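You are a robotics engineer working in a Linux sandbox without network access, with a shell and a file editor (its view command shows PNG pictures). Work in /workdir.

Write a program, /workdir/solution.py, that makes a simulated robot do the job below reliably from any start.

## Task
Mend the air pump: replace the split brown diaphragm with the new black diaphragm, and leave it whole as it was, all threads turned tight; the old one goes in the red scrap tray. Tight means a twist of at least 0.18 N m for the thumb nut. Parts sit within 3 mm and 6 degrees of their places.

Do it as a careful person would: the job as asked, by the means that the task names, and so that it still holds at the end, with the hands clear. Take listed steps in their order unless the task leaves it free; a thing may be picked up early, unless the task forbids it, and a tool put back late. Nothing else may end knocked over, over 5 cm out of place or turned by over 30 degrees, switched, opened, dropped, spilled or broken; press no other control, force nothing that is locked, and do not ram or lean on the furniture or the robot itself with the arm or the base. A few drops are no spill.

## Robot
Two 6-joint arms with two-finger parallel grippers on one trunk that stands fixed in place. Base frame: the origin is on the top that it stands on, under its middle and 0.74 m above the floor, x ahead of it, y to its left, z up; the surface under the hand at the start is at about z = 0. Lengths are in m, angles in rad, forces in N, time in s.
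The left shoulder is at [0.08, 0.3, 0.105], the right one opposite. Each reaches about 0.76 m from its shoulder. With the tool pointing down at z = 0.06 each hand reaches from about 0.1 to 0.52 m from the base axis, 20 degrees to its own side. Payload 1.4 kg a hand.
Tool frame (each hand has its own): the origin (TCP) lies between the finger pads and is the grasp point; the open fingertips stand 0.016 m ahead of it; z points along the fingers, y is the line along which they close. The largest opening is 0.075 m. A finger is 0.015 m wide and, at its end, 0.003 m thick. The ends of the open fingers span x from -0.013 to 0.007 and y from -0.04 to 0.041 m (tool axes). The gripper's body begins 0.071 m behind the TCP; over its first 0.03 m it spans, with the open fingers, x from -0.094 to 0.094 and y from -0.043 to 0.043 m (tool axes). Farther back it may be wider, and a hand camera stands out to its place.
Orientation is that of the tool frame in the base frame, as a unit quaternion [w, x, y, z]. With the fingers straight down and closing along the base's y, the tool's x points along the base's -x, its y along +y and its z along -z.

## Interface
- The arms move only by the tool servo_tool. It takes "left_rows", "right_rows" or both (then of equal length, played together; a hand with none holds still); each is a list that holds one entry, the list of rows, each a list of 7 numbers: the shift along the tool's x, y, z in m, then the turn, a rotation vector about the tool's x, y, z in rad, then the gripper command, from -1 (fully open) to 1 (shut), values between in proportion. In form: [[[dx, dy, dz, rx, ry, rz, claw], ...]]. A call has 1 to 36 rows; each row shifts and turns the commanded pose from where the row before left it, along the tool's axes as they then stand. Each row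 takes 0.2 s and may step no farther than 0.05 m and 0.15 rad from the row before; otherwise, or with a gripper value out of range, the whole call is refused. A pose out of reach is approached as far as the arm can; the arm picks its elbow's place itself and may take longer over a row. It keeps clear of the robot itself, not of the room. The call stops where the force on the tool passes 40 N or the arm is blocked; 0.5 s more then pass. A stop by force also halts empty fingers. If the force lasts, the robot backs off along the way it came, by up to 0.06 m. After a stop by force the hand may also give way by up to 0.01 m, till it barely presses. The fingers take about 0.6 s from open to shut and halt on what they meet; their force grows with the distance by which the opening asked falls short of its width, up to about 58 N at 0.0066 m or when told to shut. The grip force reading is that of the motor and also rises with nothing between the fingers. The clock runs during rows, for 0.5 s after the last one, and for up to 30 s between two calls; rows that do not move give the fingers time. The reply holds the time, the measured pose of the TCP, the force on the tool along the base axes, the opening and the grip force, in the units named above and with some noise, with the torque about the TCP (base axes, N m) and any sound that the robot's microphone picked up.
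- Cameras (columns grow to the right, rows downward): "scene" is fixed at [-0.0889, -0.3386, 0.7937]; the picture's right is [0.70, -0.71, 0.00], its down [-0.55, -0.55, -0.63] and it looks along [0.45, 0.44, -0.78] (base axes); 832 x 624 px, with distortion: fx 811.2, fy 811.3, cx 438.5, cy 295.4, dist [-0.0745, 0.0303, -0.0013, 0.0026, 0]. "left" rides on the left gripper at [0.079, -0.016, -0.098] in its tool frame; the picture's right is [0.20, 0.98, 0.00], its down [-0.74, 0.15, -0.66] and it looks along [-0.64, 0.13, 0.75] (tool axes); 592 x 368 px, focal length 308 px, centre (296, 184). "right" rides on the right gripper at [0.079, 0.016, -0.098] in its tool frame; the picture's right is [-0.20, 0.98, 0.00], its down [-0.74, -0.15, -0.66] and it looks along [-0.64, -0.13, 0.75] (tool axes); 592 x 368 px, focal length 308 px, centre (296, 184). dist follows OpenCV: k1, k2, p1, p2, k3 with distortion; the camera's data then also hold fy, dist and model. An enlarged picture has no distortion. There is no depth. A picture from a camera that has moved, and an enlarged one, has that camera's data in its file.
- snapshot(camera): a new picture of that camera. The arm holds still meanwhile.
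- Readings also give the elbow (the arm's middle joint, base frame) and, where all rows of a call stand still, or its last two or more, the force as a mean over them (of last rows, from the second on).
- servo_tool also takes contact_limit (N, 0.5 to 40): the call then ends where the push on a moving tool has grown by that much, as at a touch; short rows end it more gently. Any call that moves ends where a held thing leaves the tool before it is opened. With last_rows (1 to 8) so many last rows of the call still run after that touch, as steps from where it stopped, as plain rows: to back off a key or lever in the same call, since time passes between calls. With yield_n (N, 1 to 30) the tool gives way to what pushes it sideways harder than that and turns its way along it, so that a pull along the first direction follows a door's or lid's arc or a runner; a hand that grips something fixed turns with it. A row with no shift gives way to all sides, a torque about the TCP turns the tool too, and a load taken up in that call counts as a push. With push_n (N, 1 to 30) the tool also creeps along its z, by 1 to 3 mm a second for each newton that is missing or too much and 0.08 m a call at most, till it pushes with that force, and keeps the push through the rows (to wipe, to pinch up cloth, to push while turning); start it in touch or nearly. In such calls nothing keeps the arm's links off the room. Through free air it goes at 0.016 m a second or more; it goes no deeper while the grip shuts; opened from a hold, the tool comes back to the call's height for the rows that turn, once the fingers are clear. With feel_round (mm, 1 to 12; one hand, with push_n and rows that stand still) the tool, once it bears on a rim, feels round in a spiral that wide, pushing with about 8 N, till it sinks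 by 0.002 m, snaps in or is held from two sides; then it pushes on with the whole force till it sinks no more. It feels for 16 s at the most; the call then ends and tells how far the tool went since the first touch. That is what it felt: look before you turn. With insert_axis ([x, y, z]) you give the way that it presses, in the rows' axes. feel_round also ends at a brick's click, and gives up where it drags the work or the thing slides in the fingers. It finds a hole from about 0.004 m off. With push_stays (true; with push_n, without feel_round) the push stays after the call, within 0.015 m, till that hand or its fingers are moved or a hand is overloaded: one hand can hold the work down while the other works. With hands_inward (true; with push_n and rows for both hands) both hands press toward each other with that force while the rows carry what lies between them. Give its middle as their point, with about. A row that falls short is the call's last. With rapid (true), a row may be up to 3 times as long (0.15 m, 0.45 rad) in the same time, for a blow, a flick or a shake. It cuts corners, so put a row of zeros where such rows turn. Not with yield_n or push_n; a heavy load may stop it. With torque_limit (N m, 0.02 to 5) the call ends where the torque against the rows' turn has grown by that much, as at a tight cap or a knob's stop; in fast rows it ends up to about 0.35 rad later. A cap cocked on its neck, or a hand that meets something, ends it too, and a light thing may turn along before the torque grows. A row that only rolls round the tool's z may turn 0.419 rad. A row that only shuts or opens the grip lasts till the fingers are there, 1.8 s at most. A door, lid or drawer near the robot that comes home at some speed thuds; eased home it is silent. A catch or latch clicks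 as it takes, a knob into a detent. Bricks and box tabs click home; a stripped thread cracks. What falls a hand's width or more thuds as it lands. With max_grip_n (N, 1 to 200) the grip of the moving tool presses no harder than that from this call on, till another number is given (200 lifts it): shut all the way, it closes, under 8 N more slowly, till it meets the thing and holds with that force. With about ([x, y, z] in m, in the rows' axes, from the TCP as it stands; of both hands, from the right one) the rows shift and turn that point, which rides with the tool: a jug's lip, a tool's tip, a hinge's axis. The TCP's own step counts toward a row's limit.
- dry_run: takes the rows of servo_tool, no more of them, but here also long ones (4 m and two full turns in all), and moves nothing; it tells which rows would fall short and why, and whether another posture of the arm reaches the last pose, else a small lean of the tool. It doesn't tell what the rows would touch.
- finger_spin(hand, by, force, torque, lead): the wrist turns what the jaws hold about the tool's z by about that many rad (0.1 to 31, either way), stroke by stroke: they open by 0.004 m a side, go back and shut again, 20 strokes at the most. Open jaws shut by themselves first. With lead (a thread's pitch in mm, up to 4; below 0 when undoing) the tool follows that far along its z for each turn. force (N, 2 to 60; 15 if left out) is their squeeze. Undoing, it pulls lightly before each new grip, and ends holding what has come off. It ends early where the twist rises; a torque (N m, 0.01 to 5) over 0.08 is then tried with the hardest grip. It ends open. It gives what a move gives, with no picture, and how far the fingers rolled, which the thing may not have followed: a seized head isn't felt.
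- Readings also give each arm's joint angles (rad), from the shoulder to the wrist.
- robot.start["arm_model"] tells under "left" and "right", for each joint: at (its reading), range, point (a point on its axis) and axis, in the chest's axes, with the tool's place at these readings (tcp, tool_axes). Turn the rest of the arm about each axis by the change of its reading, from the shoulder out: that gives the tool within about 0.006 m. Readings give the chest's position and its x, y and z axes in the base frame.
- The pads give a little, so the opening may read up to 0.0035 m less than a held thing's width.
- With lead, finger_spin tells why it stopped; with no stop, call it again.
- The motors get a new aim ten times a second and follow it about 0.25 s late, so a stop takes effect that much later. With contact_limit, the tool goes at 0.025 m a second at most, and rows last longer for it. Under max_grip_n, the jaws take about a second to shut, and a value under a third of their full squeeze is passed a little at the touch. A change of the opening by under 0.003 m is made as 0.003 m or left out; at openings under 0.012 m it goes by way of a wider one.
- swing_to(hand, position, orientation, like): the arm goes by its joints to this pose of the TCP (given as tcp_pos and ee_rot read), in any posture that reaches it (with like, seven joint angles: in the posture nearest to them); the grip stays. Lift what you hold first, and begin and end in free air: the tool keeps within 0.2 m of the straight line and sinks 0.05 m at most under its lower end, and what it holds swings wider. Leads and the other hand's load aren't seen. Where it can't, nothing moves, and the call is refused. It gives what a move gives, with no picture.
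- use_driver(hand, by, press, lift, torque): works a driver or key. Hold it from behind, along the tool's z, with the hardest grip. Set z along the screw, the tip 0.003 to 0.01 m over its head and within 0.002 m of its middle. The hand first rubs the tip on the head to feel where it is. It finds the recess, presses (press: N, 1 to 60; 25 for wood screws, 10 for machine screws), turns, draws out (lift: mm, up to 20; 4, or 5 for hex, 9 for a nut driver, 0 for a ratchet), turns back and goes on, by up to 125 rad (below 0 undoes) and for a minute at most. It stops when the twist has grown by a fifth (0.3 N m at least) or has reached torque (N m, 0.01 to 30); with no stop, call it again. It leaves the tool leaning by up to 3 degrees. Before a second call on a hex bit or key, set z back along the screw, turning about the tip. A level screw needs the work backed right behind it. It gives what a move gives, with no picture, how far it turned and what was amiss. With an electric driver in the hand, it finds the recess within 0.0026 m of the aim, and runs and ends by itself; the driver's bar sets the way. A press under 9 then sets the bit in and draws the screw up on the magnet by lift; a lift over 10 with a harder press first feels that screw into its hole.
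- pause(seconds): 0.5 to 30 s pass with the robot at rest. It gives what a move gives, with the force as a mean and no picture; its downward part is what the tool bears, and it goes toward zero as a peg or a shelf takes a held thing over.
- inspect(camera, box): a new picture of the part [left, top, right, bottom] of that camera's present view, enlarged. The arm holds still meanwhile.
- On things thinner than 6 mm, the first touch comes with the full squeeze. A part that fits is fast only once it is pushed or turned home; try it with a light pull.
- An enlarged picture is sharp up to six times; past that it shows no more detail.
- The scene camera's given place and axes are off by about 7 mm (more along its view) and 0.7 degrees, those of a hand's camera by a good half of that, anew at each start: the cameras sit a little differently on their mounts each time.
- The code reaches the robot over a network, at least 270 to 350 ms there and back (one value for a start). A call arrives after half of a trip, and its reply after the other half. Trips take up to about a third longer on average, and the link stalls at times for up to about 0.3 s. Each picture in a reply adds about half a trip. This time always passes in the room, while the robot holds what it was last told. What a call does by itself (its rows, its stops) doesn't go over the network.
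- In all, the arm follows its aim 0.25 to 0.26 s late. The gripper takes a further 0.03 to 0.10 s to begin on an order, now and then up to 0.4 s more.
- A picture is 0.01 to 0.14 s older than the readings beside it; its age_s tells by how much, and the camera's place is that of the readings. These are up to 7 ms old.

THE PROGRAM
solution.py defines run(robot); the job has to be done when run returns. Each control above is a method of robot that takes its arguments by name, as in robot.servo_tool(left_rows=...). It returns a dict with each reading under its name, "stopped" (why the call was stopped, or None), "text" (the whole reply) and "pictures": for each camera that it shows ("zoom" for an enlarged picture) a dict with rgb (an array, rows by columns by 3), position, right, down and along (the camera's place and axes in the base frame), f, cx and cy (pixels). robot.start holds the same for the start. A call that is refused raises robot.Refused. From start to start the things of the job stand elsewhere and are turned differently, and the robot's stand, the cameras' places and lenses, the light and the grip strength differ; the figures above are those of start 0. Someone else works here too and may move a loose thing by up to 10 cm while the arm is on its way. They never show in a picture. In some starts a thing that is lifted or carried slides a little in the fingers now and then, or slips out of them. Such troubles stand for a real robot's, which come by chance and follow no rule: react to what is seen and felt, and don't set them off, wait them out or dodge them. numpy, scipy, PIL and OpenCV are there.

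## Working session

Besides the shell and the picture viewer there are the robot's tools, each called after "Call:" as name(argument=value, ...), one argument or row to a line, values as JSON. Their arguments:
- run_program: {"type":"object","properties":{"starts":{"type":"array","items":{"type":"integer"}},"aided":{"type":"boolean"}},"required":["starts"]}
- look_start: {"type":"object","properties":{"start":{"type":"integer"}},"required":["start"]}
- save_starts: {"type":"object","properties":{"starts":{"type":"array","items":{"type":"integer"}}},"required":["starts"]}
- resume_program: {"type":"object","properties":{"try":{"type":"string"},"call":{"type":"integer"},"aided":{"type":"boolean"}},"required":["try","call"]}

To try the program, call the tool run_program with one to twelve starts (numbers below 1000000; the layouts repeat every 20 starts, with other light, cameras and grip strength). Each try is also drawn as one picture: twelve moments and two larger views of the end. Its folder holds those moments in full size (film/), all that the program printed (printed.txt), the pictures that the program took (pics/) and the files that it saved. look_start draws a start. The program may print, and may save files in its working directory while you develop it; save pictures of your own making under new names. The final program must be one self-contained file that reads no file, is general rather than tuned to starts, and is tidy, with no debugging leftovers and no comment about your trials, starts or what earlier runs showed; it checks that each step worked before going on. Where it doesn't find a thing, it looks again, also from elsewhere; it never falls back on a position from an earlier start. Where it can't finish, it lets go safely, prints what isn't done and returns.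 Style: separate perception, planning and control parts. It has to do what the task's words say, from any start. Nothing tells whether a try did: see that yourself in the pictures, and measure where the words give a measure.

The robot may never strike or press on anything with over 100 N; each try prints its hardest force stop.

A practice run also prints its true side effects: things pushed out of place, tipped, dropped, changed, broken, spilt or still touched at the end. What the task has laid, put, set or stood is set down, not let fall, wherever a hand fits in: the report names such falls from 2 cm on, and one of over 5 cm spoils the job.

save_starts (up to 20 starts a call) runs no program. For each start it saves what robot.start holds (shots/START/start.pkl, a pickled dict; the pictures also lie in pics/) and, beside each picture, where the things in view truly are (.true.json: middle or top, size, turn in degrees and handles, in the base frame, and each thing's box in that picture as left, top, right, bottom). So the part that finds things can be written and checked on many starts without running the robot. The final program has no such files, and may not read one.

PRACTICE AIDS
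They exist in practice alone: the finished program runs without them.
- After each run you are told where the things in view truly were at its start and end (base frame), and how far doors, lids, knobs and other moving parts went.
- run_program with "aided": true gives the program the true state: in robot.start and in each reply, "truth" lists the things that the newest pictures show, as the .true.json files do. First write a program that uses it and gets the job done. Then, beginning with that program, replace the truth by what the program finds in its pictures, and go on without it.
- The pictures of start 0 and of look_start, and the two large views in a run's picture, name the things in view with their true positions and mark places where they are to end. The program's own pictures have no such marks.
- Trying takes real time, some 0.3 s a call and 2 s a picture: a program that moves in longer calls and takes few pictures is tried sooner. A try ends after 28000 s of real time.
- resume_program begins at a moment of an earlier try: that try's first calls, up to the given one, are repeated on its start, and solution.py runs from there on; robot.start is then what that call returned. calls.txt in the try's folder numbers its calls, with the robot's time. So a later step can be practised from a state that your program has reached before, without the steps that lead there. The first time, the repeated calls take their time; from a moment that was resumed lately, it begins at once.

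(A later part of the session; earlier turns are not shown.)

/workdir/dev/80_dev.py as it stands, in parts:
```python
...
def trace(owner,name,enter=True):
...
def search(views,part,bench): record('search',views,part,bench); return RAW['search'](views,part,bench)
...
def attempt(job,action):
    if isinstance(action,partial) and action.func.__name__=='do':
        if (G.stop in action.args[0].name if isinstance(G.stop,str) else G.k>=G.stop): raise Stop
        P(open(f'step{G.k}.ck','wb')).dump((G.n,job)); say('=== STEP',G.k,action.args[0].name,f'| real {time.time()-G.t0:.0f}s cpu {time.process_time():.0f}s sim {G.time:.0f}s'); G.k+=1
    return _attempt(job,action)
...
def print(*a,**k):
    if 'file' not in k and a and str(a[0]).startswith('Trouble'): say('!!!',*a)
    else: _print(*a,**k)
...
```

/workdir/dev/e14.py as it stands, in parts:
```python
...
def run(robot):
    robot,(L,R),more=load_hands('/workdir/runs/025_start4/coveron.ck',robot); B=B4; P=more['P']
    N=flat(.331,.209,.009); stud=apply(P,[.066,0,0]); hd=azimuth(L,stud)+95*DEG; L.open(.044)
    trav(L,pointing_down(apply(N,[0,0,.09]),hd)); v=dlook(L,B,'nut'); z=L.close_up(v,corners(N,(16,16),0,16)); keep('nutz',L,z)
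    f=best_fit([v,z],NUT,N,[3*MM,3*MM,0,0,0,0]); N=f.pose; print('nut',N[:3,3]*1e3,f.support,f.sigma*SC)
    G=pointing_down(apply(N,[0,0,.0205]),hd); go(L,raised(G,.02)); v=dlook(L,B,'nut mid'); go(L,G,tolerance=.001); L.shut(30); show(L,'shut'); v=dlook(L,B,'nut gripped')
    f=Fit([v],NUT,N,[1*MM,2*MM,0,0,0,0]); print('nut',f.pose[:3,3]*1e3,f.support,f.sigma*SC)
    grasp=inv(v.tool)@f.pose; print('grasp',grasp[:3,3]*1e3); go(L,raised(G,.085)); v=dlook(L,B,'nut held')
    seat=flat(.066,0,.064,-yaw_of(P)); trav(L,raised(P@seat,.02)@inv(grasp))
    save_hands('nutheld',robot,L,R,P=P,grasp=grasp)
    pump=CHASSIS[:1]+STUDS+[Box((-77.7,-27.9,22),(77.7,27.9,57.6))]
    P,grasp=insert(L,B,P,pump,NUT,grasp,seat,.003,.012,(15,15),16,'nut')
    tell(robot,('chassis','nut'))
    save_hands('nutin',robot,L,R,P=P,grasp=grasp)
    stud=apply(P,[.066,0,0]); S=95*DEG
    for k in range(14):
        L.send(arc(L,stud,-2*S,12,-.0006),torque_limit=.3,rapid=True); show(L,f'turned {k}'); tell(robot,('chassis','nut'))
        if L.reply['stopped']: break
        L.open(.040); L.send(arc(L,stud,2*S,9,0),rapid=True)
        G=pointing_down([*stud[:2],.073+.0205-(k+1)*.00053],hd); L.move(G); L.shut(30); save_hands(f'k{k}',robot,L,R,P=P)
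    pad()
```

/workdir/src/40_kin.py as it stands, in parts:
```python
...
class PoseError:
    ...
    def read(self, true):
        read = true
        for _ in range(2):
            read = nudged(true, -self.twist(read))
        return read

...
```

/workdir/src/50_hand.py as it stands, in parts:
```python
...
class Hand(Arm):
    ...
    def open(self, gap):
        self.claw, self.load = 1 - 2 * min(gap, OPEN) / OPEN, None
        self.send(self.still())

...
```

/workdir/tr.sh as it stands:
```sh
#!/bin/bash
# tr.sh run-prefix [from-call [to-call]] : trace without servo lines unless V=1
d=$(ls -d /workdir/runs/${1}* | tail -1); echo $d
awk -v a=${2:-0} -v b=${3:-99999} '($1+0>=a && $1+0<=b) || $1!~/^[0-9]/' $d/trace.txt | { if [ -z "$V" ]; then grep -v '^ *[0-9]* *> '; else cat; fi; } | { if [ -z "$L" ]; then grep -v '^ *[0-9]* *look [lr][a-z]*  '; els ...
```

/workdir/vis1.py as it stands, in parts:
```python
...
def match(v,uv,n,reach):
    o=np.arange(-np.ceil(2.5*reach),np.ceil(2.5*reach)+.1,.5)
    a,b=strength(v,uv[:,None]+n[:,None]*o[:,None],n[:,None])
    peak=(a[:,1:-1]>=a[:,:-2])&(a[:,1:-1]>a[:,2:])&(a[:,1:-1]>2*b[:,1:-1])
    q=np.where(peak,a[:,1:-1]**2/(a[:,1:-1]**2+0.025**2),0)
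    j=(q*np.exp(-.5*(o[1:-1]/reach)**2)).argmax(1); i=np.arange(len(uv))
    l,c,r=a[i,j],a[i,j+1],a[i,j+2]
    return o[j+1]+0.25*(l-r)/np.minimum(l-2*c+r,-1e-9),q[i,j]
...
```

```bash
cd /workdir && cat > tws.sh <<'E'
#!/bin/bash
# tws.sh RUN_startS a b : compact stroke log (lift, pump yaw, stop, twist)
d=$(ls -d /workdir/runs/${1}* | tail -1)
awk -v a=${2:-0} -v b=${3:-99999} '($1+0>=a && $1+0<=b)' $d/trace.txt | python3 -c "
import sys,re
out=[];yaw=0
for l in sys.stdin:
    l=re.sub(r' +',' ',l).replace('[ ','[')
    if '=== STEP' in l: out.append('\n'+l.split('|')[0].strip()+':')
    elif 'confirm pump' in l: yaw=re.search(r' y(-?[\d.]+)',l).group(1)
    elif 'seated thumb' in l and 'NONE' not in l: z=l.split('[')[1].split()[2]
    elif 'torque_limit' in l: out.append(f\"{z}{'S' if 'torque' in l.split('gap')[1] or 'twist' in l.split('gap')[1] else ''}\")
    elif ' twist ' in l and '>' not in l: out.append(f'[z{z} y{yaw}'); t=1
    elif '= ->' in l and out and out[-1].startswith('[z'): out[-1]+=' T'+l.split('->')[1].strip()+']'
    elif '!!!' in l: out.append(l.strip())
print(' '.join(out))"
E
chmod +x tws.sh; ./tws.sh 060_start88 40 400; ./tws.sh 060_start88 1341 2000; ./tws.sh 060_start91 544 1600
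```

```text
40 === STEP 5 take off the thumb nut 1: 43 !!! Trouble: the pump is not to be seen where it was. 
43 === STEP 6 find the pump: 
53 === STEP 7 take off the thumb nut 1: [z-0.1 y99.3 T0.07] -0.1 0.1 0.2 0.7 0.9 1.2 1.5 1.7 2. 2.3 2.5 2.8 3. 3.4 3.7 4. 4.2 4.4 4.8 5.1 5.3 5.5 5.8 
277 === STEP 8 take off the thumb nut 2: [z0.1 y99.6 T0.11] 0.1 0.7 1.3 1.9 2.1 2.7 3.3 4. 4.5 5.4 5.5 6.3 
399 === STEP 9 take off the cover:

1341 === STEP 22 screw on and tighten the thumb nut 1: 5.8 5.4 5.1 4.7 4.4 4.1 3.8 3.4 3. 2.7 2.4 2.1 1.8 1.5 1.2 0.8 0.5 0.2 -0.2S [z-0.2 y-79.6 T0.37] 
1542 === STEP 23 screw on and tighten the thumb nut 2: 5.8 5.7 5. 4.6 4. 3.5 2.6 2. 1.6 1. 0.4S [z-0.1 y-80.1 T0.33] 
1700 === STEP 24 make sure that the thumb nut 1 is tight: [z-0.3 y-79.8 T0.14] -0.2S [z0. y-86.1 T0.21] [z-0.3 y-86.1 T0.32] 
1766 === STEP 25 make sure that the thumb nut 1 is tight: [z-0.3 y-86.2 T0.29] [z-0.5 y-86.2 T0.27] [z-0.3 y-86.1 T0.25] [z-0.4 y-86.1 T0.3] [z-0.7 y-86.2 T0.29] [z-0.4 y-86.3 T0.36] 
1877 === STEP 26 make sure that the thumb nut 1 is tight: [z-0.5 y-86.4 T0.3] [z-0.5 y-86.4 T0.33] 
1919 === STEP 27 make sure that the thumb nut 1 is tight: [z-0.3 y-86.5 T0.32] 
1943 === STEP 28 make sure that the thumb nut 2 is tight: [z-0.2 y-87.0 T0.36] 
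1961 === STEP 29 check the work:

544 === STEP 15 screw on and tighten the thumb nut 1: 7.4 5. 4.5 4. 3.5 2.8 2.1 1.9 1.2 0.7 0.1S [z-0.3 y-64.3 T0.36] 
693 === STEP 16 screw on and tighten the thumb nut 2: 5.1 4.4 3.9 3.7 2.9 2.3 1.7 1.3 1.1 0.2 -0.3S [z-0.7 y-63.7 T0.3] [z0.3 y-63.6 T0.26] [z0.1 y-63.3 T0.26] [z0.1 y-63.1 T0.26] [z0.3 y-63.2 T0.32] 
906 === STEP 17 make sure that the thumb nut 1 is tight: [z-0.4 y-62.6 T0.39] 
932 === STEP 18 make sure that the thumb nut 2 is tight: [z-0.4 y-62.9 T0.35] 
955 === STEP 19 check the work: 957 !!! Trouble: the thumb nut 1 is not to be seen where it was. 
957 === STEP 20 find the thumb nut 1: 
1005 === STEP 21 screw on and tighten the thumb nut 1: -0.3S 2.3S 2.4S 2.3S 2.3S 2.6S 2.4S 2.5S 2.3S 2.4S [z2.1 y-66.8 T0.29] 2.3S 2.3S 2.3S 2.3S 2.3S 2.3S 2.3S 2.5S [z2.2 y-67.3 T0.18] 2.3S 2.3S 2.3S 2.4S 2.4S 2.3S 2.3S 2.2S 2.2S 2.4S 2.3S 2.5S 2.4S [z2.1 y-66.7 T0.13] 2.1S 2.4S 2.3S 2.3S 2.4S 2.3S 2.3S 2.4S 2.4S 2.6S 2.5S 1372 !!! Trouble: the thumb nut 1 does not get tight. 
1372 === STEP 22 screw on and tighten the thumb nut 1: 0.S 2.3S 2.4S 2.4S 2.5S 2.5S [z2.2 y-66.3 T0.25] 2.2S 2.4S [z2. y-75.7 T0.33] 
1471 === STEP 23 make sure that the thumb nut 1 is tight: [z-0.3 y-75.9 T0.41] 
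1494 === STEP 24 make sure that the thumb nut 2 is tight: [z-0.6 y-76.3 T0.45] 
1516 === STEP 25 check the work:
```

```bash
cd /workdir && cat tw.py | head -30; python3 - <<'E'
import re,glob
for r,a,b in (('060_start88',1700,1961),('060_start91',693,1520)):
    print(r); cur=None
    for l in open(f'/workdir/runs/{r}/trace.txt'):
        n=l.split()[0]
        if not n.isdigit() or not a<=int(n)<=b: continue
        if re.match(r'\s*\d+\s+twist ',l): cur=[n,l.split(']')[1].strip()]
        elif cur is not None and ' > ' in l: cur.append(re.search(r'Mz (\S+)',l).group(1)); gap=re.search(r'gap (\S+)',l).group(1); F=re.search(r'F \[(.*?)\]',l).group(1).split()[2]; cur[-1]+=f'({float(F):.0f})'
        elif cur is not None and '= ->' in l: print(' '.join(cur),gap); cur=None
E
```

```text
# tw.py RUN : torque readings of the tightening twists
import sys,glob,re
for d in sorted(glob.glob(f'/workdir/runs/{sys.argv[1]}*')):
    on=False; print(d.split('/')[-1]); line=''
    for l in open(d+'/trace.txt'):
        if 'STEP' in l: tight='tight' in l; line=''
        elif not 'tight' in dir() or not tight: continue
        elif 'torque_limit' in l: line+=' '+re.search(r'Mz (\S+)',l)[1]+('*'+re.search(r'row (\d+)',l)[1] if 'stopped' in l else '')
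        elif ' seated ' in l and '[' in l: line+=' z'+l.split('[')[1].split()[2]
        elif ' twist ' in l: on=True; print(' ..',line[-60:]); line=''; print('  ',l.split()[0],'enough',l.split()[-1],end=': ')
        elif on and '=  ->' in l: on=False; print('=>',l.split()[-1])
        elif on and 'Mz' in l: print(round(100*float(re.search(r'Mz (\S+)',l)[1])),end=' ')
060_start88
060_start91
```

```bash
cd /workdir && python3 tw.py 060_start88 | grep enough; python3 tw.py 060_start91 | grep enough; python3 tw.py 060 | grep -c enough;  for s in 80 81 82 83 84 85 86 87 89 90; do echo $s $(python3 tw.py 060_start$s | grep enough | sed 's/.*enough \(\S*\):.*=> /\1>/'); done
```

```text
   1534 enough 0.305000: 4 30 37 43 43 10 => 0.37
   1693 enough 0.31: 8 34 33 43 2 => 0.33
   1717 enough 0.31: -3 13 8 9 11 14 13 16 18 -1 => 0.14
   1742 enough 0.31: 4 11 15 16 21 17 21 24 22 -2 => 0.21
   1758 enough 0.31: -2 34 45 32 -2 => 0.32
   1781 enough 0.31: 2 29 42 24 29 23 14 2 => 0.29
   1797 enough 0.31: 5 23 23 20 23 24 27 28 27 -5 => 0.27
   1815 enough 0.31: 6 20 22 21 21 25 29 28 25 0 => 0.25
   1831 enough 0.31: 10 22 24 26 20 30 28 32 32 5 => 0.3
   1849 enough 0.31: 5 24 25 28 29 29 29 34 30 -2 => 0.29
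   1866 enough 0.31: 2 24 27 21 28 36 43 42 -2 => 0.36
   1890 enough 0.31: 10 36 27 23 24 21 35 26 30 -3 => 0.3
   1908 enough 0.31: -2 31 31 33 31 29 36 38 -4 => 0.33
   1932 enough 0.31: 10 30 30 32 28 30 40 66 -3 => 0.32
   1954 enough 0.31: 2 36 40 39 6 => 0.36
   684 enough 0.31: 9 27 30 36 42 42 4 => 0.36
   842 enough 0.31: 2 22 24 16 16 28 30 34 39 7 => 0.3
   860 enough 0.31: 0 30 29 26 17 -6 => 0.26
   873 enough 0.31: 3 28 30 26 18 0 => 0.26
   886 enough 0.31: 6 36 29 26 20 14 6 => 0.26
   899 enough 0.31: 2 40 34 32 -2 => 0.32
   922 enough 0.31: 1 6 18 28 39 43 45 -4 => 0.39
   947 enough 0.31: 11 43 41 35 9 => 0.35
   1098 enough 0.31: 6 24 22 16 17 18 29 39 43 -1 => 0.29
   1172 enough 0.31: -7 30 27 18 16 -5 => 0.18
   1286 enough 0.31: 6 26 21 13 8 0 => 0.13
   1433 enough 0.31: 2 22 23 13 18 24 25 38 44 7 => 0.25
   1464 enough 0.31: 2 40 42 33 1 => 0.33
   1487 enough 0.31: 7 43 47 41 -2 => 0.41
   1506 enough 0.31: -7 8 19 29 46 45 52 1 => 0.45
102
80 0.285000>0.34 0.290000>0.26 0.290000>0.33 0.290000>0.28 0.290000>0.32 0.290000>0.48 0.290000>0.42
81 0.300000>0.36 0.31>0.34 0.31>0.33 0.31>0.39
82 0.290000>0.33 0.300000>0.34 0.300000>0.33 0.300000>0.36
83 0.300000>0.35 0.290000>0.34 0.290000>0.33 0.290000>0.24 0.290000>0.3 0.290000>0.33 0.290000>0.34
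84 0.300000>0.21 0.300000>0.35 0.31>0.31 0.31>0.37 0.31>0.44 0.31>0.3 0.31>0.39 0.31>0.36 0.31>0.43
85 0.300000>0.12 0.300000>0.18 0.300000>0.22 0.300000>0.27 0.300000>0.32 0.31>0.17 0.31>0.23 0.31>0.3 0.31>0.33 0.31>0.33 0.31>0.36
86 0.32>0.25 0.32>0.15 0.32>0.22 0.32>0.17 0.32>0.19 0.32>0.23 0.32>0.3 0.32>0.26 0.32>0.33 0.31>0.33 0.300000>0.31 0.31>0.34
87 0.305000>0.34 0.295000>0.22 0.295000>0.32 0.305000>0.32 0.295000>0.37
89 0.32>0.33 0.305000>0.39 0.305000>0.46 0.305000>0.12 0.305000>0.22 0.305000>0.28 0.305000>0.32 0.305000>0.37 0.305000>0.31
90 0.31>0.32 0.31>0.37 0.31>0.32 0.31>0.44
```

```bash
cd /workdir && cat tot.py; for r in 054 055 056; do python3 tot.py $r; done 2>&1 | cut -c1-200
```

```text
# tot.py RUN : true turn of each nut (relative to chassis) since it was set on its stud
import sys,pickle,glob,numpy as np
for d in sorted(glob.glob(f'/workdir/runs/{sys.argv[1]}_start*')):
    ev=[]
    with open(d+'/events.pkl','rb') as f:
        while True:
            try: ev.append(pickle.load(f))
            except EOFError: break
    tot={}; last={}; cy=None; hist={1:[],-1:[]}
    for e in ev:
        if not e['truth']: continue
        for t in e['truth']:
            if 'chassis' in t['name']: cy=t['yaw']; cc=np.array(t['centre'])
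        if cy is None: continue
        u=np.array([np.cos(np.radians(cy)),np.sin(np.radians(cy)),0])
        for t in e['truth']:
            if 'nut' in t['name']:
                p=np.array(t['centre'])-cc; k=1 if p@u>0 else -1
                if np.linalg.norm((p-u*k*.066)[:2])<.004 and .07<t['centre'][2]<.09:
                    y=t['yaw']-cy; z=t['centre'][2]
                    if z>.0825: tot[k]=0; hist[k]=[]
                    elif k in tot:
                        tot[k]+=(y-last[k]+290)%360-290
                        if tot[k]<-1950 and (not hist[k] or abs(hist[k][-1]+tot[k])>1): hist[k].append(int(-tot[k]))
                    last[k]=y
    print(d[-7:],[[h-2160 for h in hist[k]][-7:] for k in hist])
start41 [[-163, 0, 15], [-169, -5, 18]]
start43 [[-172, -47, -15, 1, 13], [-162, 8, 15]]
start46 [[-4, 137, 209, 219, 251, 277, 286], [-167, 16, 19]]
start48 [[-167, -70, 2, 37, 68, 101], [-168, 8, 18]]
start51 [[-168, 7, 19], [-172, 9, 16]]
start57 [[-155, 46, 217, 227], [-164, 10, 16]]
start40 [[-158, 4, 20], [-104, 70, 79]]
start42 [[-94, -3, 13], [-170, 8, 15]]
start45 [[-85, 6, 39, 71, 101, 116], [-166, 11, 18]]
start47 [[-167, 4, 17], [-167, 7, 20]]
start49 [[-166, 6, 17], [-168, 9, 17]]
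start50 [[-27, 140, 158], [-172, 11, 16]]
start52 [[-172, 13, 18], [-156, 44, 216, 224]]
start53 [[-168, 5, 18], [-169, 11, 19]]
start54 [[-55, 120, 133], [-170, 13, 17]]
start55 [[-163, 7, 20], [-166, 13, 18]]
start56 [[-165, 5, 16], [-171, 30, 204, 213]]
start59 [[], []]
start60 [[], []]
start62 [[-89, -8, 7, 15, 17, 21], [-170, 6, 12, 17]]
start63 [[-164, 8, 13, 18], [-167, 12, 19, 23]]
start65 [[], [-169, 4, 17, 14, 20]]
start66 [[18, 44, 69, 94, 106, 124, 133], [-165, 10, 18, 15, 22]]
start67 [[106, 113, 110, 130, 134, 140, 149], [17, 15, 13, 11, 9, 7, 17]]
start69 [[-164, 5, 15, 18, 20], [-157, 43, 203, 224, 226, 228]]
start71 [[-168, 6, 14, 19], [-167, 8, 14, 17]]
start73 [[], []]
start76 [[-165, 10, 15, 21, 23], [-165, -6, 15, 19, 22]]
start78 [[-167, 5, 14, 20], [-165, 9, 18, 21]]
start79 [[-170, -6, 11, 17, 20], [-167, 5, 17, 21]]
```

```bash
cd /workdir; ./tr.sh 060_start83 765 800 | grep -v leads | cut -c1-150; ./tr.sh 060_start88 38 55 | grep -v leads | cut -c1-150; L=1 ./tr.sh 060_start87 470 535 | grep -v leads | grep -v "confirm cover"| cut -c1-170; ./tr.sh 060_start80 835 860 | cut -c1-150
```

```text
/workdir/runs/060_start83
 767 twist left [292. -5. 67.] 18 0.290000
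 774 = -> 0.33 
 776 === STEP 16 make sure that the thumb nut 2 is tight | real 1648s cpu 131s sim 1376s
 776 plan_strokes thumb nut 2 left -> strokes left c0.0 -144..56 lean0 
 776 approach left thumb nut 2 (241.3,117.4,85.9) y135.6 t180.0
 778 confirm pump L0.35 S0.59 n198 v0.74 BAD (265.6,58.1,9.0) y-67.9 t0.0 d [-0.5 0.7 0.1]
 778 !!! Trouble: the pump is not to be seen where it was.
 778 === STEP 17 find the pump | real 1653s cpu 133s sim 1382s
 778 make_safe 
 780 examine pump [260. 51. 9.]
 787 search pump -> L0.89 S0.79 n465 v0.87 (266.3,57.2,9.0) y112.2 t0.0 [1.9s]
 787 === STEP 18 make sure that the thumb nut 2 is tight | real 1678s cpu 139s sim 1403s
 787 plan_strokes thumb nut 2 left -> strokes left c0.0 -144..56 lean0 
 787 approach left thumb nut 2 (241.3,117.1,85.9) y35.6 t180.0
 789 confirm pump L0.87 S0.72 n251 v0.98 (266.1,58.5,9.0) y-68.1 t0.0 d [-0.2 1.3 -0.3]
 789 seated thumb nut 2 L0.99 S0.63 n44 [0.3 0.2 2. -0.2 0.4 -0.]
 791 confirm pump L0.87 S0.66 n249 v0.95 (266.0,58.5,9.0) y-68.1 t0.0 d [-0.1 -0.1 0.]
 791 seated thumb nut 2 L0.99 S0.66 n53 [0.4 0.2 1.2 -0.1 0.4 -0.]
 794 confirm pump L0.84 S0.65 n265 v0.88 (265.9,58.2,9.0) y-68.0 t0.0 d [-0.1 -0.2 0.]
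 794 seated thumb nut 2 L0.99 S0.65 n58 [0.3 0.1 0.2 0.1 0.3 0.]
 799 confirm pump L0.84 S0.61 n347 v0.56 (265.8,57.9,9.0) y-68.0 t0.0 d [-0.1 -0.3 0.]
 799 seated thumb nut 2 L0.97 S0.61 n110 [0.5 -0. -0.7 0.5 0.5 -0.]
/workdir/runs/060_start88
  40 search new diaphragm -> L0.93 S0.55 n257 v1.00 (309.2,264.8,9.0) y0.0 t0.0 [1.9s]
  40 === STEP 5 take off the thumb nut 1 | real 143s cpu 20s sim 98s
  40 unscrew thumb nut 1
  40 plan_strokes thumb nut 1 left -> strokes left c4.2 -88..12 lean17 
  40 approach left thumb nut 1 (392.0,41.0,86.1) y92.0 t163.0
  43 confirm pump L0.31 S0.94 n54 v0.04 BAD (381.6,103.4,9.0) y99.2 t0.0 d [0.1 -0.2 -0.1]
  43 !!! Trouble: the pump is not to be seen where it was.
  43 === STEP 6 find the pump | real 152s cpu 21s sim 110s
  43 make_safe 
  47 examine pump [380. 122. 9.]
  53 search pump -> L0.72 S0.84 n569 v0.85 (381.7,103.6,9.0) y99.2 t0.0 [2.6s]
  53 === STEP 7 take off the thumb nut 1 | real 207s cpu 31s sim 141s
  53 unscrew thumb nut 1
  53 plan_strokes thumb nut 1 left -> strokes left c4.2 -88..12 lean17 
  53 approach left thumb nut 1 (389.8,37.9,86.1) y-167.9 t163.0
  55 confirm pump L0.90 S0.92 n268 v0.98 (381.5,103.4,9.0) y99.2 t0.0 d [-0.2 -0.3 -0.]
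  55 seated thumb nut 1 L0.98 S0.82 n66 [0.2 0.1 -0. 0.1 0.2 0.]
/workdir/runs/060_start87
 471 look left [392.4 239.4 61.9] [-30. -11. -0.6] innov [0.1 -0.6 -0.4 0. 0. 0.] load [-197.4 39.3 3.4]
 471 held cover gap55.6 [2.3 0.1 27.6] L0.76 S0.93 n177 [0.3 -0.1 -0.5 -0.] | slip L0.77 S0.93 n176 [0.5 -0.1 -0.7 -0.]
 471 reach_for left -> reach c0.6 (380.3,37.0,31.0) y97.1 t0.0 tool[-83. -11.7 -0.1] 
 471 engage left cover reach c0.6 (380.3,37.0,31.0) y97.1 t0.0 tool[-83. -11.7 -0.1]
 471 line_up left cover reach c0.6 (380.3,37.0,31.0) y97.1 t0.0 tool[-83. -11.7 -0.1]
 473 look left [487.4 151.9 127.6] [-83.3 -12.9 3.1] innov [0.7 0.8 -1.2 0.1 0.1 0.1] load [-97.3 121.9 69.7]
 474 confirm pump L0.89 S0.63 n690 v1.00 (380.1,36.7,9.0) y-82.7 t0.0 d [-0.2 -0.3 0.2]
 478 look left [380.6 40.4 114.] [-82.6 -11.7 0.1] innov [0.6 1.2 0.5 -0. 0. 0.] load [-0.7 1. 56.]
 479 held cover gap55.8 [2.3 0.1 27.6] L0.85 S0.90 n333 [0.4 0.1 3.3 -1.2] | slip L0.84 S0.91 n338 [2.1 0. 2.4 -1.4]
 484 look left [379.6 41.2 85.4] [-82.9 -10.5 -0.5] innov [-0. 0.3 0.1 -0.1 0. -0.1] load [-1. 0. 23.6]
 485 held cover gap55.8 [2.3 0.1 27.6] L0.88 S0.91 n335 [0.3 0.1 3.4 -1.1] | slip L0.88 S0.91 n338 [1.2 0.1 3. -1.2]
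 485 = -> (0.0,0.0,22.0) y180.0 t0.0 [1.7s]
 487 look left [379.4 38.6 79.] [-82.5 -11. -0.1] innov [-0.6 0.1 0.1 -0. 0. -0.] load [1.8 -0.3 17.2]
 489 look left [379.1 40. 78.5] [-82.5 -10.5 -0.1] innov [-0.2 -0.2 0.2 -0.1 0. -0.] load [0.2 -0.4 16.7]
 491 look left [379.7 39.5 74.3] [-83. -10.6 0.] innov [-0.7 -0.1 0.3 -0. 0. -0.1] load [0.8 0.2 12.4]
 493 look left [379. 40.6 74.2] [-83. -10.6 -0.3] innov [-0.3 -0.3 0.2 0. 0. -0.1] load [-0.4 -0.6 12.4]
 493 held cover gap55.8 [2.3 0.1 27.6] L0.89 S0.90 n165 [0.2 0.1 3.2 -0.6] | slip L0.90 S0.91 n166 [0.4 0.1 3.2 -0.6]
 495 look left [378.5 40.9 74.2] [-82.7 -10.8 -0.7] innov [-0.1 -0. -0.1 -0.1 0. -0.1] load [-0.8 -1.3 12.6]
 495 held cover gap55.8 [2.3 0.1 27.6] L0.89 S0.89 n164 [0.1 0.1 3.1 -0.4] | slip L0.88 S0.92 n170 [1.2 0.1 2.8 -0.6]
 497 look left [379.7 40. 74.1] [-82.7 -11.2 -0.4] innov [-0.4 0.1 0.3 0. 0.1 0.1] load [0.4 -0. 12.6]
 497 held cover gap55.8 [2.3 0.1 27.6] L0.89 S0.88 n163 [0.2 0.1 3. 0.] | slip L0.88 S0.91 n167 [1.2 0.1 2.7 -0.1]
 499 look left [380.8 39.9 74.] [-82.5 -12. 0.] innov [0.1 0.2 -0.3 0. 0. 0.1] load [0.8 1.3 12.5]
 499 held cover gap55.8 [2.3 0.1 27.6] L0.89 S0.88 n166 [0.3 0.1 2.9 0.7] | slip L0.87 S0.93 n170 [1.7 0.1 2.3 0.5]
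 501 look left [380.8 41.4 73.9] [-82.2 -12.5 -0.7] innov [0. 0.6 -0.2 -0. -0. 0.] load [-0.9 1.2 12.5]
 501 held cover gap55.8 [2.3 0.1 27.6] L0.87 S0.88 n168 [0.2 0.1 2.8 1.2] | slip L0.86 S0.91 n168 [1.8 0.1 2.1 1.]
 503 look left [379.9 42.3 73.7] [-82.7 -13.1 0.2] innov [0.6 0.4 0.1 -0.1 0.1 0.1] load [-1.7 0.9 12.5]
 503 held cover gap55.8 [2.3 0.1 27.6] L0.87 S0.87 n170 [0.3 0.1 2.7 1.8] | slip L0.89 S0.89 n168 [1.1 0.1 2.3 1.7]
 505 look left [379.2 40.2 73.7] [-82.6 -13.5 -0.5] innov [-0. 0.2 -0.1 -0. -0. 0.] load [0. -0.5 12.5]
 505 held cover gap55.8 [2.3 0.1 27.6] L0.91 S0.60 n118 [-0.1 0. 2. 2.] | slip L0.88 S0.93 n171 [2.3 0.1 1.6 2.]
 507 !!! Trouble: the cover does not go onto its pins.
 507 === STEP 13 fit the cover | real 1072s cpu 92s sim 904s
 507 make_safe 
 508 fetch cover
 508 reach_for left -> reach c1.6 (380.1,36.7,31.0) y97.3 t0.0 tool[-82.6 -13.7 -0.2] 
 508 engage left cover reach c1.6 (380.1,36.7,31.0) y97.3 t0.0 tool[-82.6 -13.7 -0.2]
 508 line_up left cover reach c1.6 (380.1,36.7,31.0) y97.3 t0.0 tool[-82.6 -13.7 -0.2]
 510 look left [486.7 150.9 125.5] [-83.2 -14.9 2.2] innov [0.5 0. -1. 0.1 0. -0.1] load [-97.8 121.4 65.]
 511 confirm pump L0.87 S0.63 n717 v1.00 (380.1,36.7,9.0) y-82.8 t0.0 d [-0. 0. -0.]
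 514 look left [378.5 37.9 114.6] [-82.8 -13.5 -0.2] innov [-0.7 -0.8 0.1 0. 0. -0.1] load [-0. -1.4 54.]
 515 held cover gap55.8 [5.6 0.1 29.1] L0.83 S0.93 n351 [0.4 -0. -0.1 -0.1] | slip L0.81 S0.95 n354 [1.4 -0.1 -1.1 -0.1]
 518 look left [379.8 39. 86.3] [-82.3 -13.8 0.] innov [0.5 1.1 0.9 -0.1 0.1 0.3] load [-1.2 0.1 25.8]
 519 held cover gap55.8 [5.6 0.1 29.1] L0.86 S0.96 n358 [0.4 0. -0.1 -0.1] | slip L0.85 S0.95 n358 [0.8 -0. -0.6 -0.1]
 519 = -> (0.0,0.0,22.0) y180.0 t0.0 [1.7s]
 521 look left [380.6 38.4 76.6] [-82.2 -14. 0.1] innov [-0.1 0.1 -0.4 -0. -0. -0.1] load [-0.4 0.9 16.1]
 523 look left [380.9 38.5 69.9] [-82.4 -13.3 -0.2] innov [0.2 0.7 0. 0. 0. 0.1] load [-0.8 1. 9.4]
 523 = -> (380.1,36.7,31.0) y97.2 t0.0 [2.2s]
 524 let_go left cover
 528 look left [381.6 37.9 90.6] [-82.6 -13.4 -0.1] innov [0.3 0.1 -0.2 0. -0. 0.]
 529 confirm pump L0.95 S0.84 n286 v0.56 (381.2,37.2,9.0) y-82.6 t0.0 d [1.1 0.5 0.1]
 529 seated cover L0.95 S0.94 n293 [0.1 -0. 0.2 0. 0.3 0.1]
 529 === STEP 14 screw on and tighten the thumb nut 1 | real 1110s cpu 95s sim 932s
 529 start_nut thumb nut 1
 529 fetch thumb nut 1
 530 plan thumb nut 1 -> transfer right c0.8 reach c0.4 (312.2,-245.1,9.0) y-30.3 t0.0 tool[-30.3 0. 0.] 
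 530 pick thumb nut 1 transfer right c0.8 reach c0.4 (312.2,-245.1,9.0) y-30.3 t0.0 tool[-30.3 0. 0.]
 531 approach right thumb nut 1 (312.2,-245.1,28.5) y149.7 t180.0
 534 look right [312.6 -245.8 79.2] [-30.6 -0.3 0.] innov [1. -1.3 -0.2 -0.1 -0. -0.3]
 534 confirm thumb nut 1 L0.86 S0.69 n48 v1.00 (312.1,-245.2,9.0) y-30.3 t0.0 d [-0.2 -0. 0.]
/workdir/runs/060_start80
 838 = -> 0.42 
 840 === STEP 18 check the work | real 1705s cpu 111s sim 1439s
 842 confirm pump L0.89 S0.74 n217 v0.81 (300.7,71.5,9.0) y-104.6 t0.0 d [-0.4 -0.4 0.3]
 842 seated thumb nut 1 L0.99 S0.68 n47 [-0.6 -0.3 0.5 0.3 -0.6 0.]
 844 confirm pump L0.97 S0.90 n205 v0.85 (300.9,71.5,9.0) y-104.5 t0.0 d [0.2 0. 0.1]
 844 seated thumb nut 2 L0.94 S0.81 n56 [-0.3 -0.1 0.8 0.1 -0.2 0.]
 846 confirm pump L0.89 S0.83 n241 v0.87 (300.7,71.4,9.0) y-104.4 t0.0 d [-0.2 -0.1 0.1]
 846 seated cover L0.92 S0.86 n166 [0.1 0.1 -0.1 -0. 0.3 0.]
 849 confirm scrap tray L0.87 S0.72 n59 v0.84 (298.9,-177.0,9.0) y0.3 t0.0 d [-0.2 0.1 -0.]
 851 confirm old diaphragm L0.98 S0.75 n67 v0.83 (298.5,-166.3,16.0) y-179.4 t0.0 d [-2. -0.2 0.]
 852 === END DONE real 1741s cpu 121s sim 1475s
```

View /workdir/runs/060_start80/film.png

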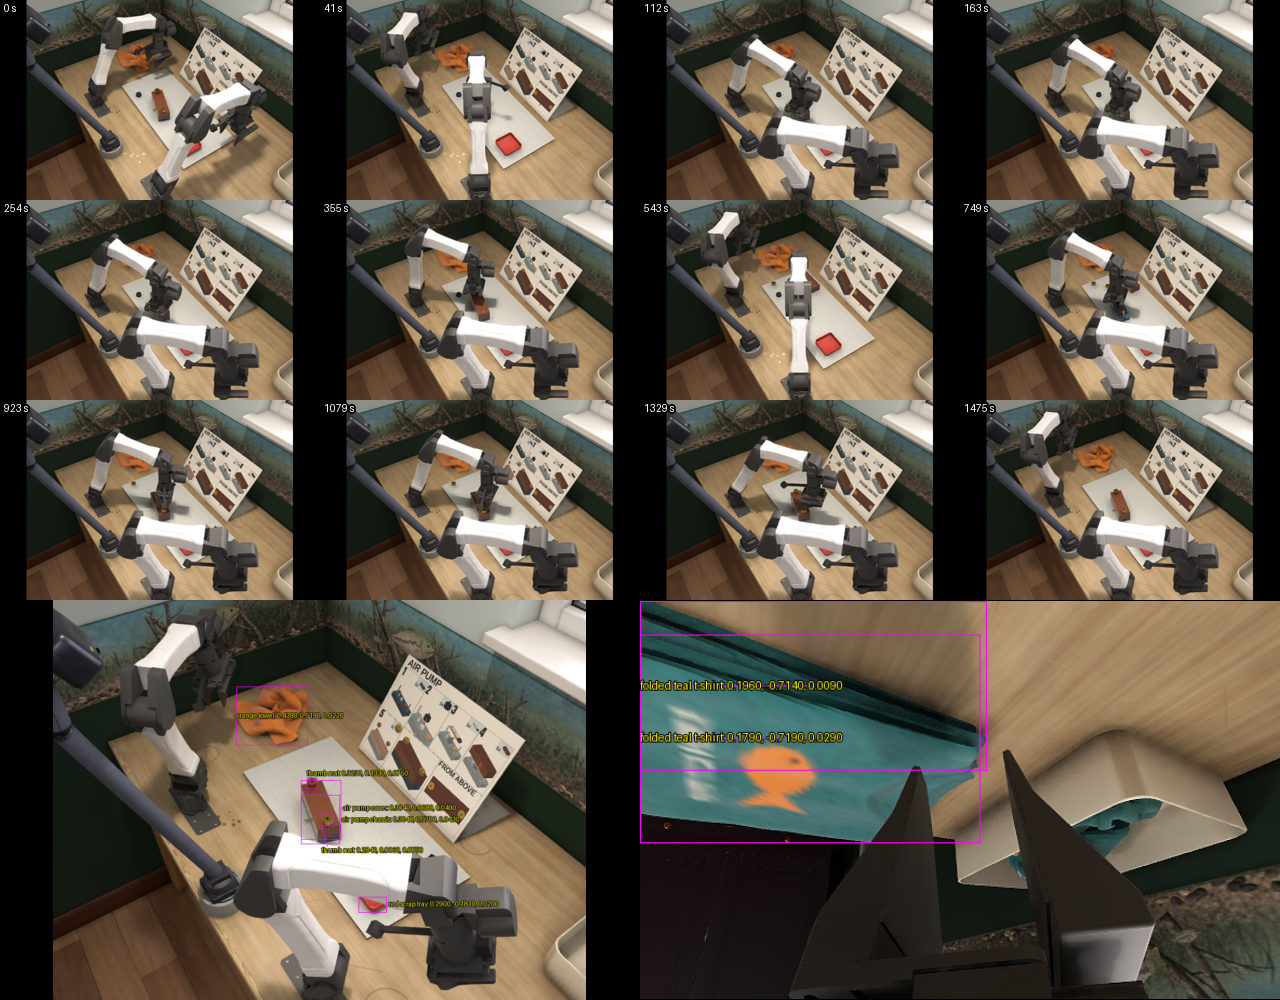

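```bash
cd /workdir && python3 - <<'E'
import re,glob
for d in sorted(glob.glob('runs/05[456]_*')+glob.glob('runs/060_*')):
    L=open(d+'/trace.txt').read().split('\n'); on=False; out=[]
    for l in L:
        if 'max_grip_n=45' in l: on=True; side=l.split('>')[1].split()[0]; z0=None
        if on and ' > '+side in l:
            z=float(l.split('[')[1].split(']')[0].split()[2]); z0=z0 or z
            out.append(f"{z-z0:.0f}{'P' if 'pop' in l else ''}{'S' if 'snap' in l else ''}")
            if z-z0>30 or len(out)>14: break
    print(d[-7:],' '.join(out))
E
sed -n 1,30p src/00_head.py
```

```text
start41 0 18P 17 46
start43 0 7P 9 43
start46 0 10P 9 42
start48 0 7P 8 43
start51 0 4P 3 41
start57 0 6P 5 45
start40 0 3P 3 41
start42 0 4P 3 44
start45 0 1 1 19 20 46
start47 0 12P 13 42
start49 0 1 1 1 1 34
start50 0 5P 5 42
start52 0 0 1 1 24 23 43
start53 0 1 6P 5 42
start54 0 3P 1 43
start55 0 3P 4 42
start56 0P 6 4 42
start59 
start60 
start62 0 4P 3 42
start63 0 1 1 27P 24 48
start65 0 0 0 0 22P 22 45
start66 0 8P 8 41
start67 0 1 27P 27 46
start69 0 1 1 2 2 2 42
start71 0 1 1 6P 3 43
start73 
start76 0 1 18P 18 45
start78 0 1 1 1 1 35P
start79 0 4P 2 47
start80 0 8P 9 44
start81 0 19P 20 45
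start82 0 1 20P 21 45
start83 0 13P 13 43
start84 0 1 1 21P 20 42
start85 0 6P 6 41
start86 0 12P 12 42
start87 0 21P 21 43
start88 0P 1S 0 16 93P
start89 0 1 1 25P 25 46
start90 0 5P 4 42
start91 0 1 1 2 12P 13 42
"""Mend the air pump: swap its split diaphragm for the new one and close it up again.

The grid printed on the project board serves as a calibration plate. Every picture is registered
to it, which tells where a hand truly is, and the parts are found by fitting their edges.
"""
from bisect import insort
from collections import Counter
from copy import copy
from dataclasses import dataclass, replace
from functools import cache, cached_property, partial
from itertools import dropwhile, groupby, islice, product

import cv2
import numpy as np
from numpy.linalg import inv, norm
from scipy.spatial import ConvexHull, cKDTree
from scipy.spatial.transform import Rotation

MM = 0.001
DEG = np.pi / 180
UP = np.array([0.0, 0.0, 1.0])
ZERO = np.zeros(3)


class Trouble(Exception):
    """A step has not worked."""


class Lost(Trouble):
    """A part is not where it was thought to be."""
```

```bash
cd /workdir && for r in 055_start49 056_start69; do grep -A16 "max_grip_n=45" runs/$r/trace.txt | sed 's/  */ /g' | cut -c1-150; echo; done
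```

```text
 356 > l 1r max_grip_n=45 [389.7 143.9 46.9] F [ 0.3 -0.8 1.2] Mz -0.04 gap 27.0 ['head pan, tilt: [0.028, 1.033]']
 357 > r 8r [362.2 130.4 51.3] F [-2. -0.5 12.3] Mz -0.01 gap 0.0 ['head pan, tilt: [0.028, 1.033]']
 358 > l 5r [389.8 143.6 47.5] F [ 2.7 -0.3 -4.2] Mz -0.07 gap 27.0 ['head pan, tilt: [0.028, 1.033]']
 359 > r 3r [360.5 131.2 50.9] F [-2.7 -4.3 13.8] Mz 0.08 gap 0.0 ['head pan, tilt: [0.028, 1.033]']
 360 > l 3r [389.8 143.3 47.8] F [ 1.5 0.6 -6.8] Mz -0.04 gap 27.0 ['head pan, tilt: [0.028, 1.033]']
 361 > r 6r [360.6 130.3 50.2] F [-0.6 -1.1 15. ] Mz 0.03 gap 0.0 ['head pan, tilt: [0.028, 1.033]']
 362 > l 3r [389.9 143.9 47.9] F [-0.7 0.2 -9.3] Mz 0.01 gap 27.0 ['head pan, tilt: [0.028, 1.033]']
 363 > r 6r [359. 128.8 46.5] F [-0.2 1.6 20.3] Mz 0.01 gap 0.0 ['head pan, tilt: [0.028, 1.033]']
 364 > l 3r [389.9 143.9 48. ] F [-0.1 -0.2 -9.4] Mz 0.01 gap 27.0 ['head pan, tilt: [0.028, 1.033]']
 365 > r 6r [358.2 128.1 42.5] F [ 0. 0.6 22.4] Mz -0.02 gap 0.0 ['head pan, tilt: [0.028, 1.033]', 'heard: pop']
 366 > l 3r [397. 129.1 81.2] F [-1.3 0.6 -1.1] Mz 0.0 gap 27.0 ['head pan, tilt: [0.028, 1.033]']
 367 > r 1r [358.2 128.1 42.5] F [ 0.4 0.2 22.5] Mz -0.01 gap 0.0 ['head pan, tilt: [0.028, 1.033]']
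 368 > l 3r [397.4 129.9 80.8] F [ 0.1 -0.5 1. ] Mz 0.02 gap 27.0 ['head pan, tilt: [0.028, 1.033]']
 369 > r 23r [363.5 131.9 54.7] F [-1.3 -0.6 3.7] Mz -0.03 gap 0.0 ['head pan, tilt: [0.028, 1.033]']
 370 > l 2r [389.8 144.2 91.2] F [0.6 0.2 0.7] Mz 0.0 gap 27.0 ['head pan, tilt: [0.028, 1.033]']
 371 > l 19r [211.6 459.2 176.6] F [-0.4 0.2 -0.2] Mz 0.02 gap 27.0 ['head pan, tilt: [0.028, 1.033]']
 372 > r 3r [360.1 126.7 62.2] F [-0.7 0.9 -1.2] Mz -0.03 gap 0.0 ['head pan, tilt: [0.028, 1.033]']

 361 > l 1r max_grip_n=45 [388.6 142.1 46.7] F [-1.3 0.1 0.1] Mz 0.0 gap 26.9 
 362 > r 8r [361.8 129.1 51.5] F [ 0.2 -1. 11.3] Mz 0.03 gap 0.0 
 363 > l 5r [388.9 141.8 47.5] F [-0.8 0.6 -5.5] Mz 0.01 gap 26.9 
 364 > r 3r [361.5 128.9 51.2] F [ 0.2 -0.1 11.5] Mz 0.0 gap 0.0 
 365 > l 3r [388.7 141.6 47.8] F [-0.6 1.1 -8.2] Mz 0.02 gap 26.9 
 366 > r 6r [360.8 128.8 50. ] F [ 1.2 -0.3 15.4] Mz 0.03 gap 0.0 
 367 > l 3r [388.6 141.1 48.2] F [-0.5 0.6 -8.8] Mz -0.04 gap 26.9 
 368 > r 6r [359.2 126.8 46.9] F [ 0.3 0. 18.6] Mz -0.01 gap 0.0 
 369 > l 3r [388.8 141.1 48.5] F [ 1.3 -0.3 -10.8] Mz -0.04 gap 26.9 
 370 > r 6r [358.3 126.9 43.8] F [ 1.4 1.7 21.8] Mz 0.01 gap 0.0 
 371 > l 3r [388.9 141.5 48.7] F [ 0.6 -0.3 -13.2] Mz 0.02 gap 26.9 
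 372 > r 6r [357.1 126.4 39.8] F [ 1.3 0.6 24.8] Mz 0.02 gap 0.0 ['heard: pop']
 373 > l 3r [396.2 122.3 88.2] F [-2.3 1.2 -1.9] Mz -0.05 gap 26.9 
 374 > r 1r [357.1 126.4 39.8] F [-0.4 0.2 25.1] Mz -0.03 gap 0.0 
 375 > l 3r [396.1 122.6 88.3] F [ 0.3 -0.5 0.5] Mz 0.03 gap 26.9 
 376 > r 26r [363.1 130.9 54.7] F [-2. -2.7 4.4] Mz -0.02 gap 0.0 
 377 > l 2r [388.2 143.3 91.8] F [-1.2 1. -0.4] Mz -0.04 gap 26.9 
```

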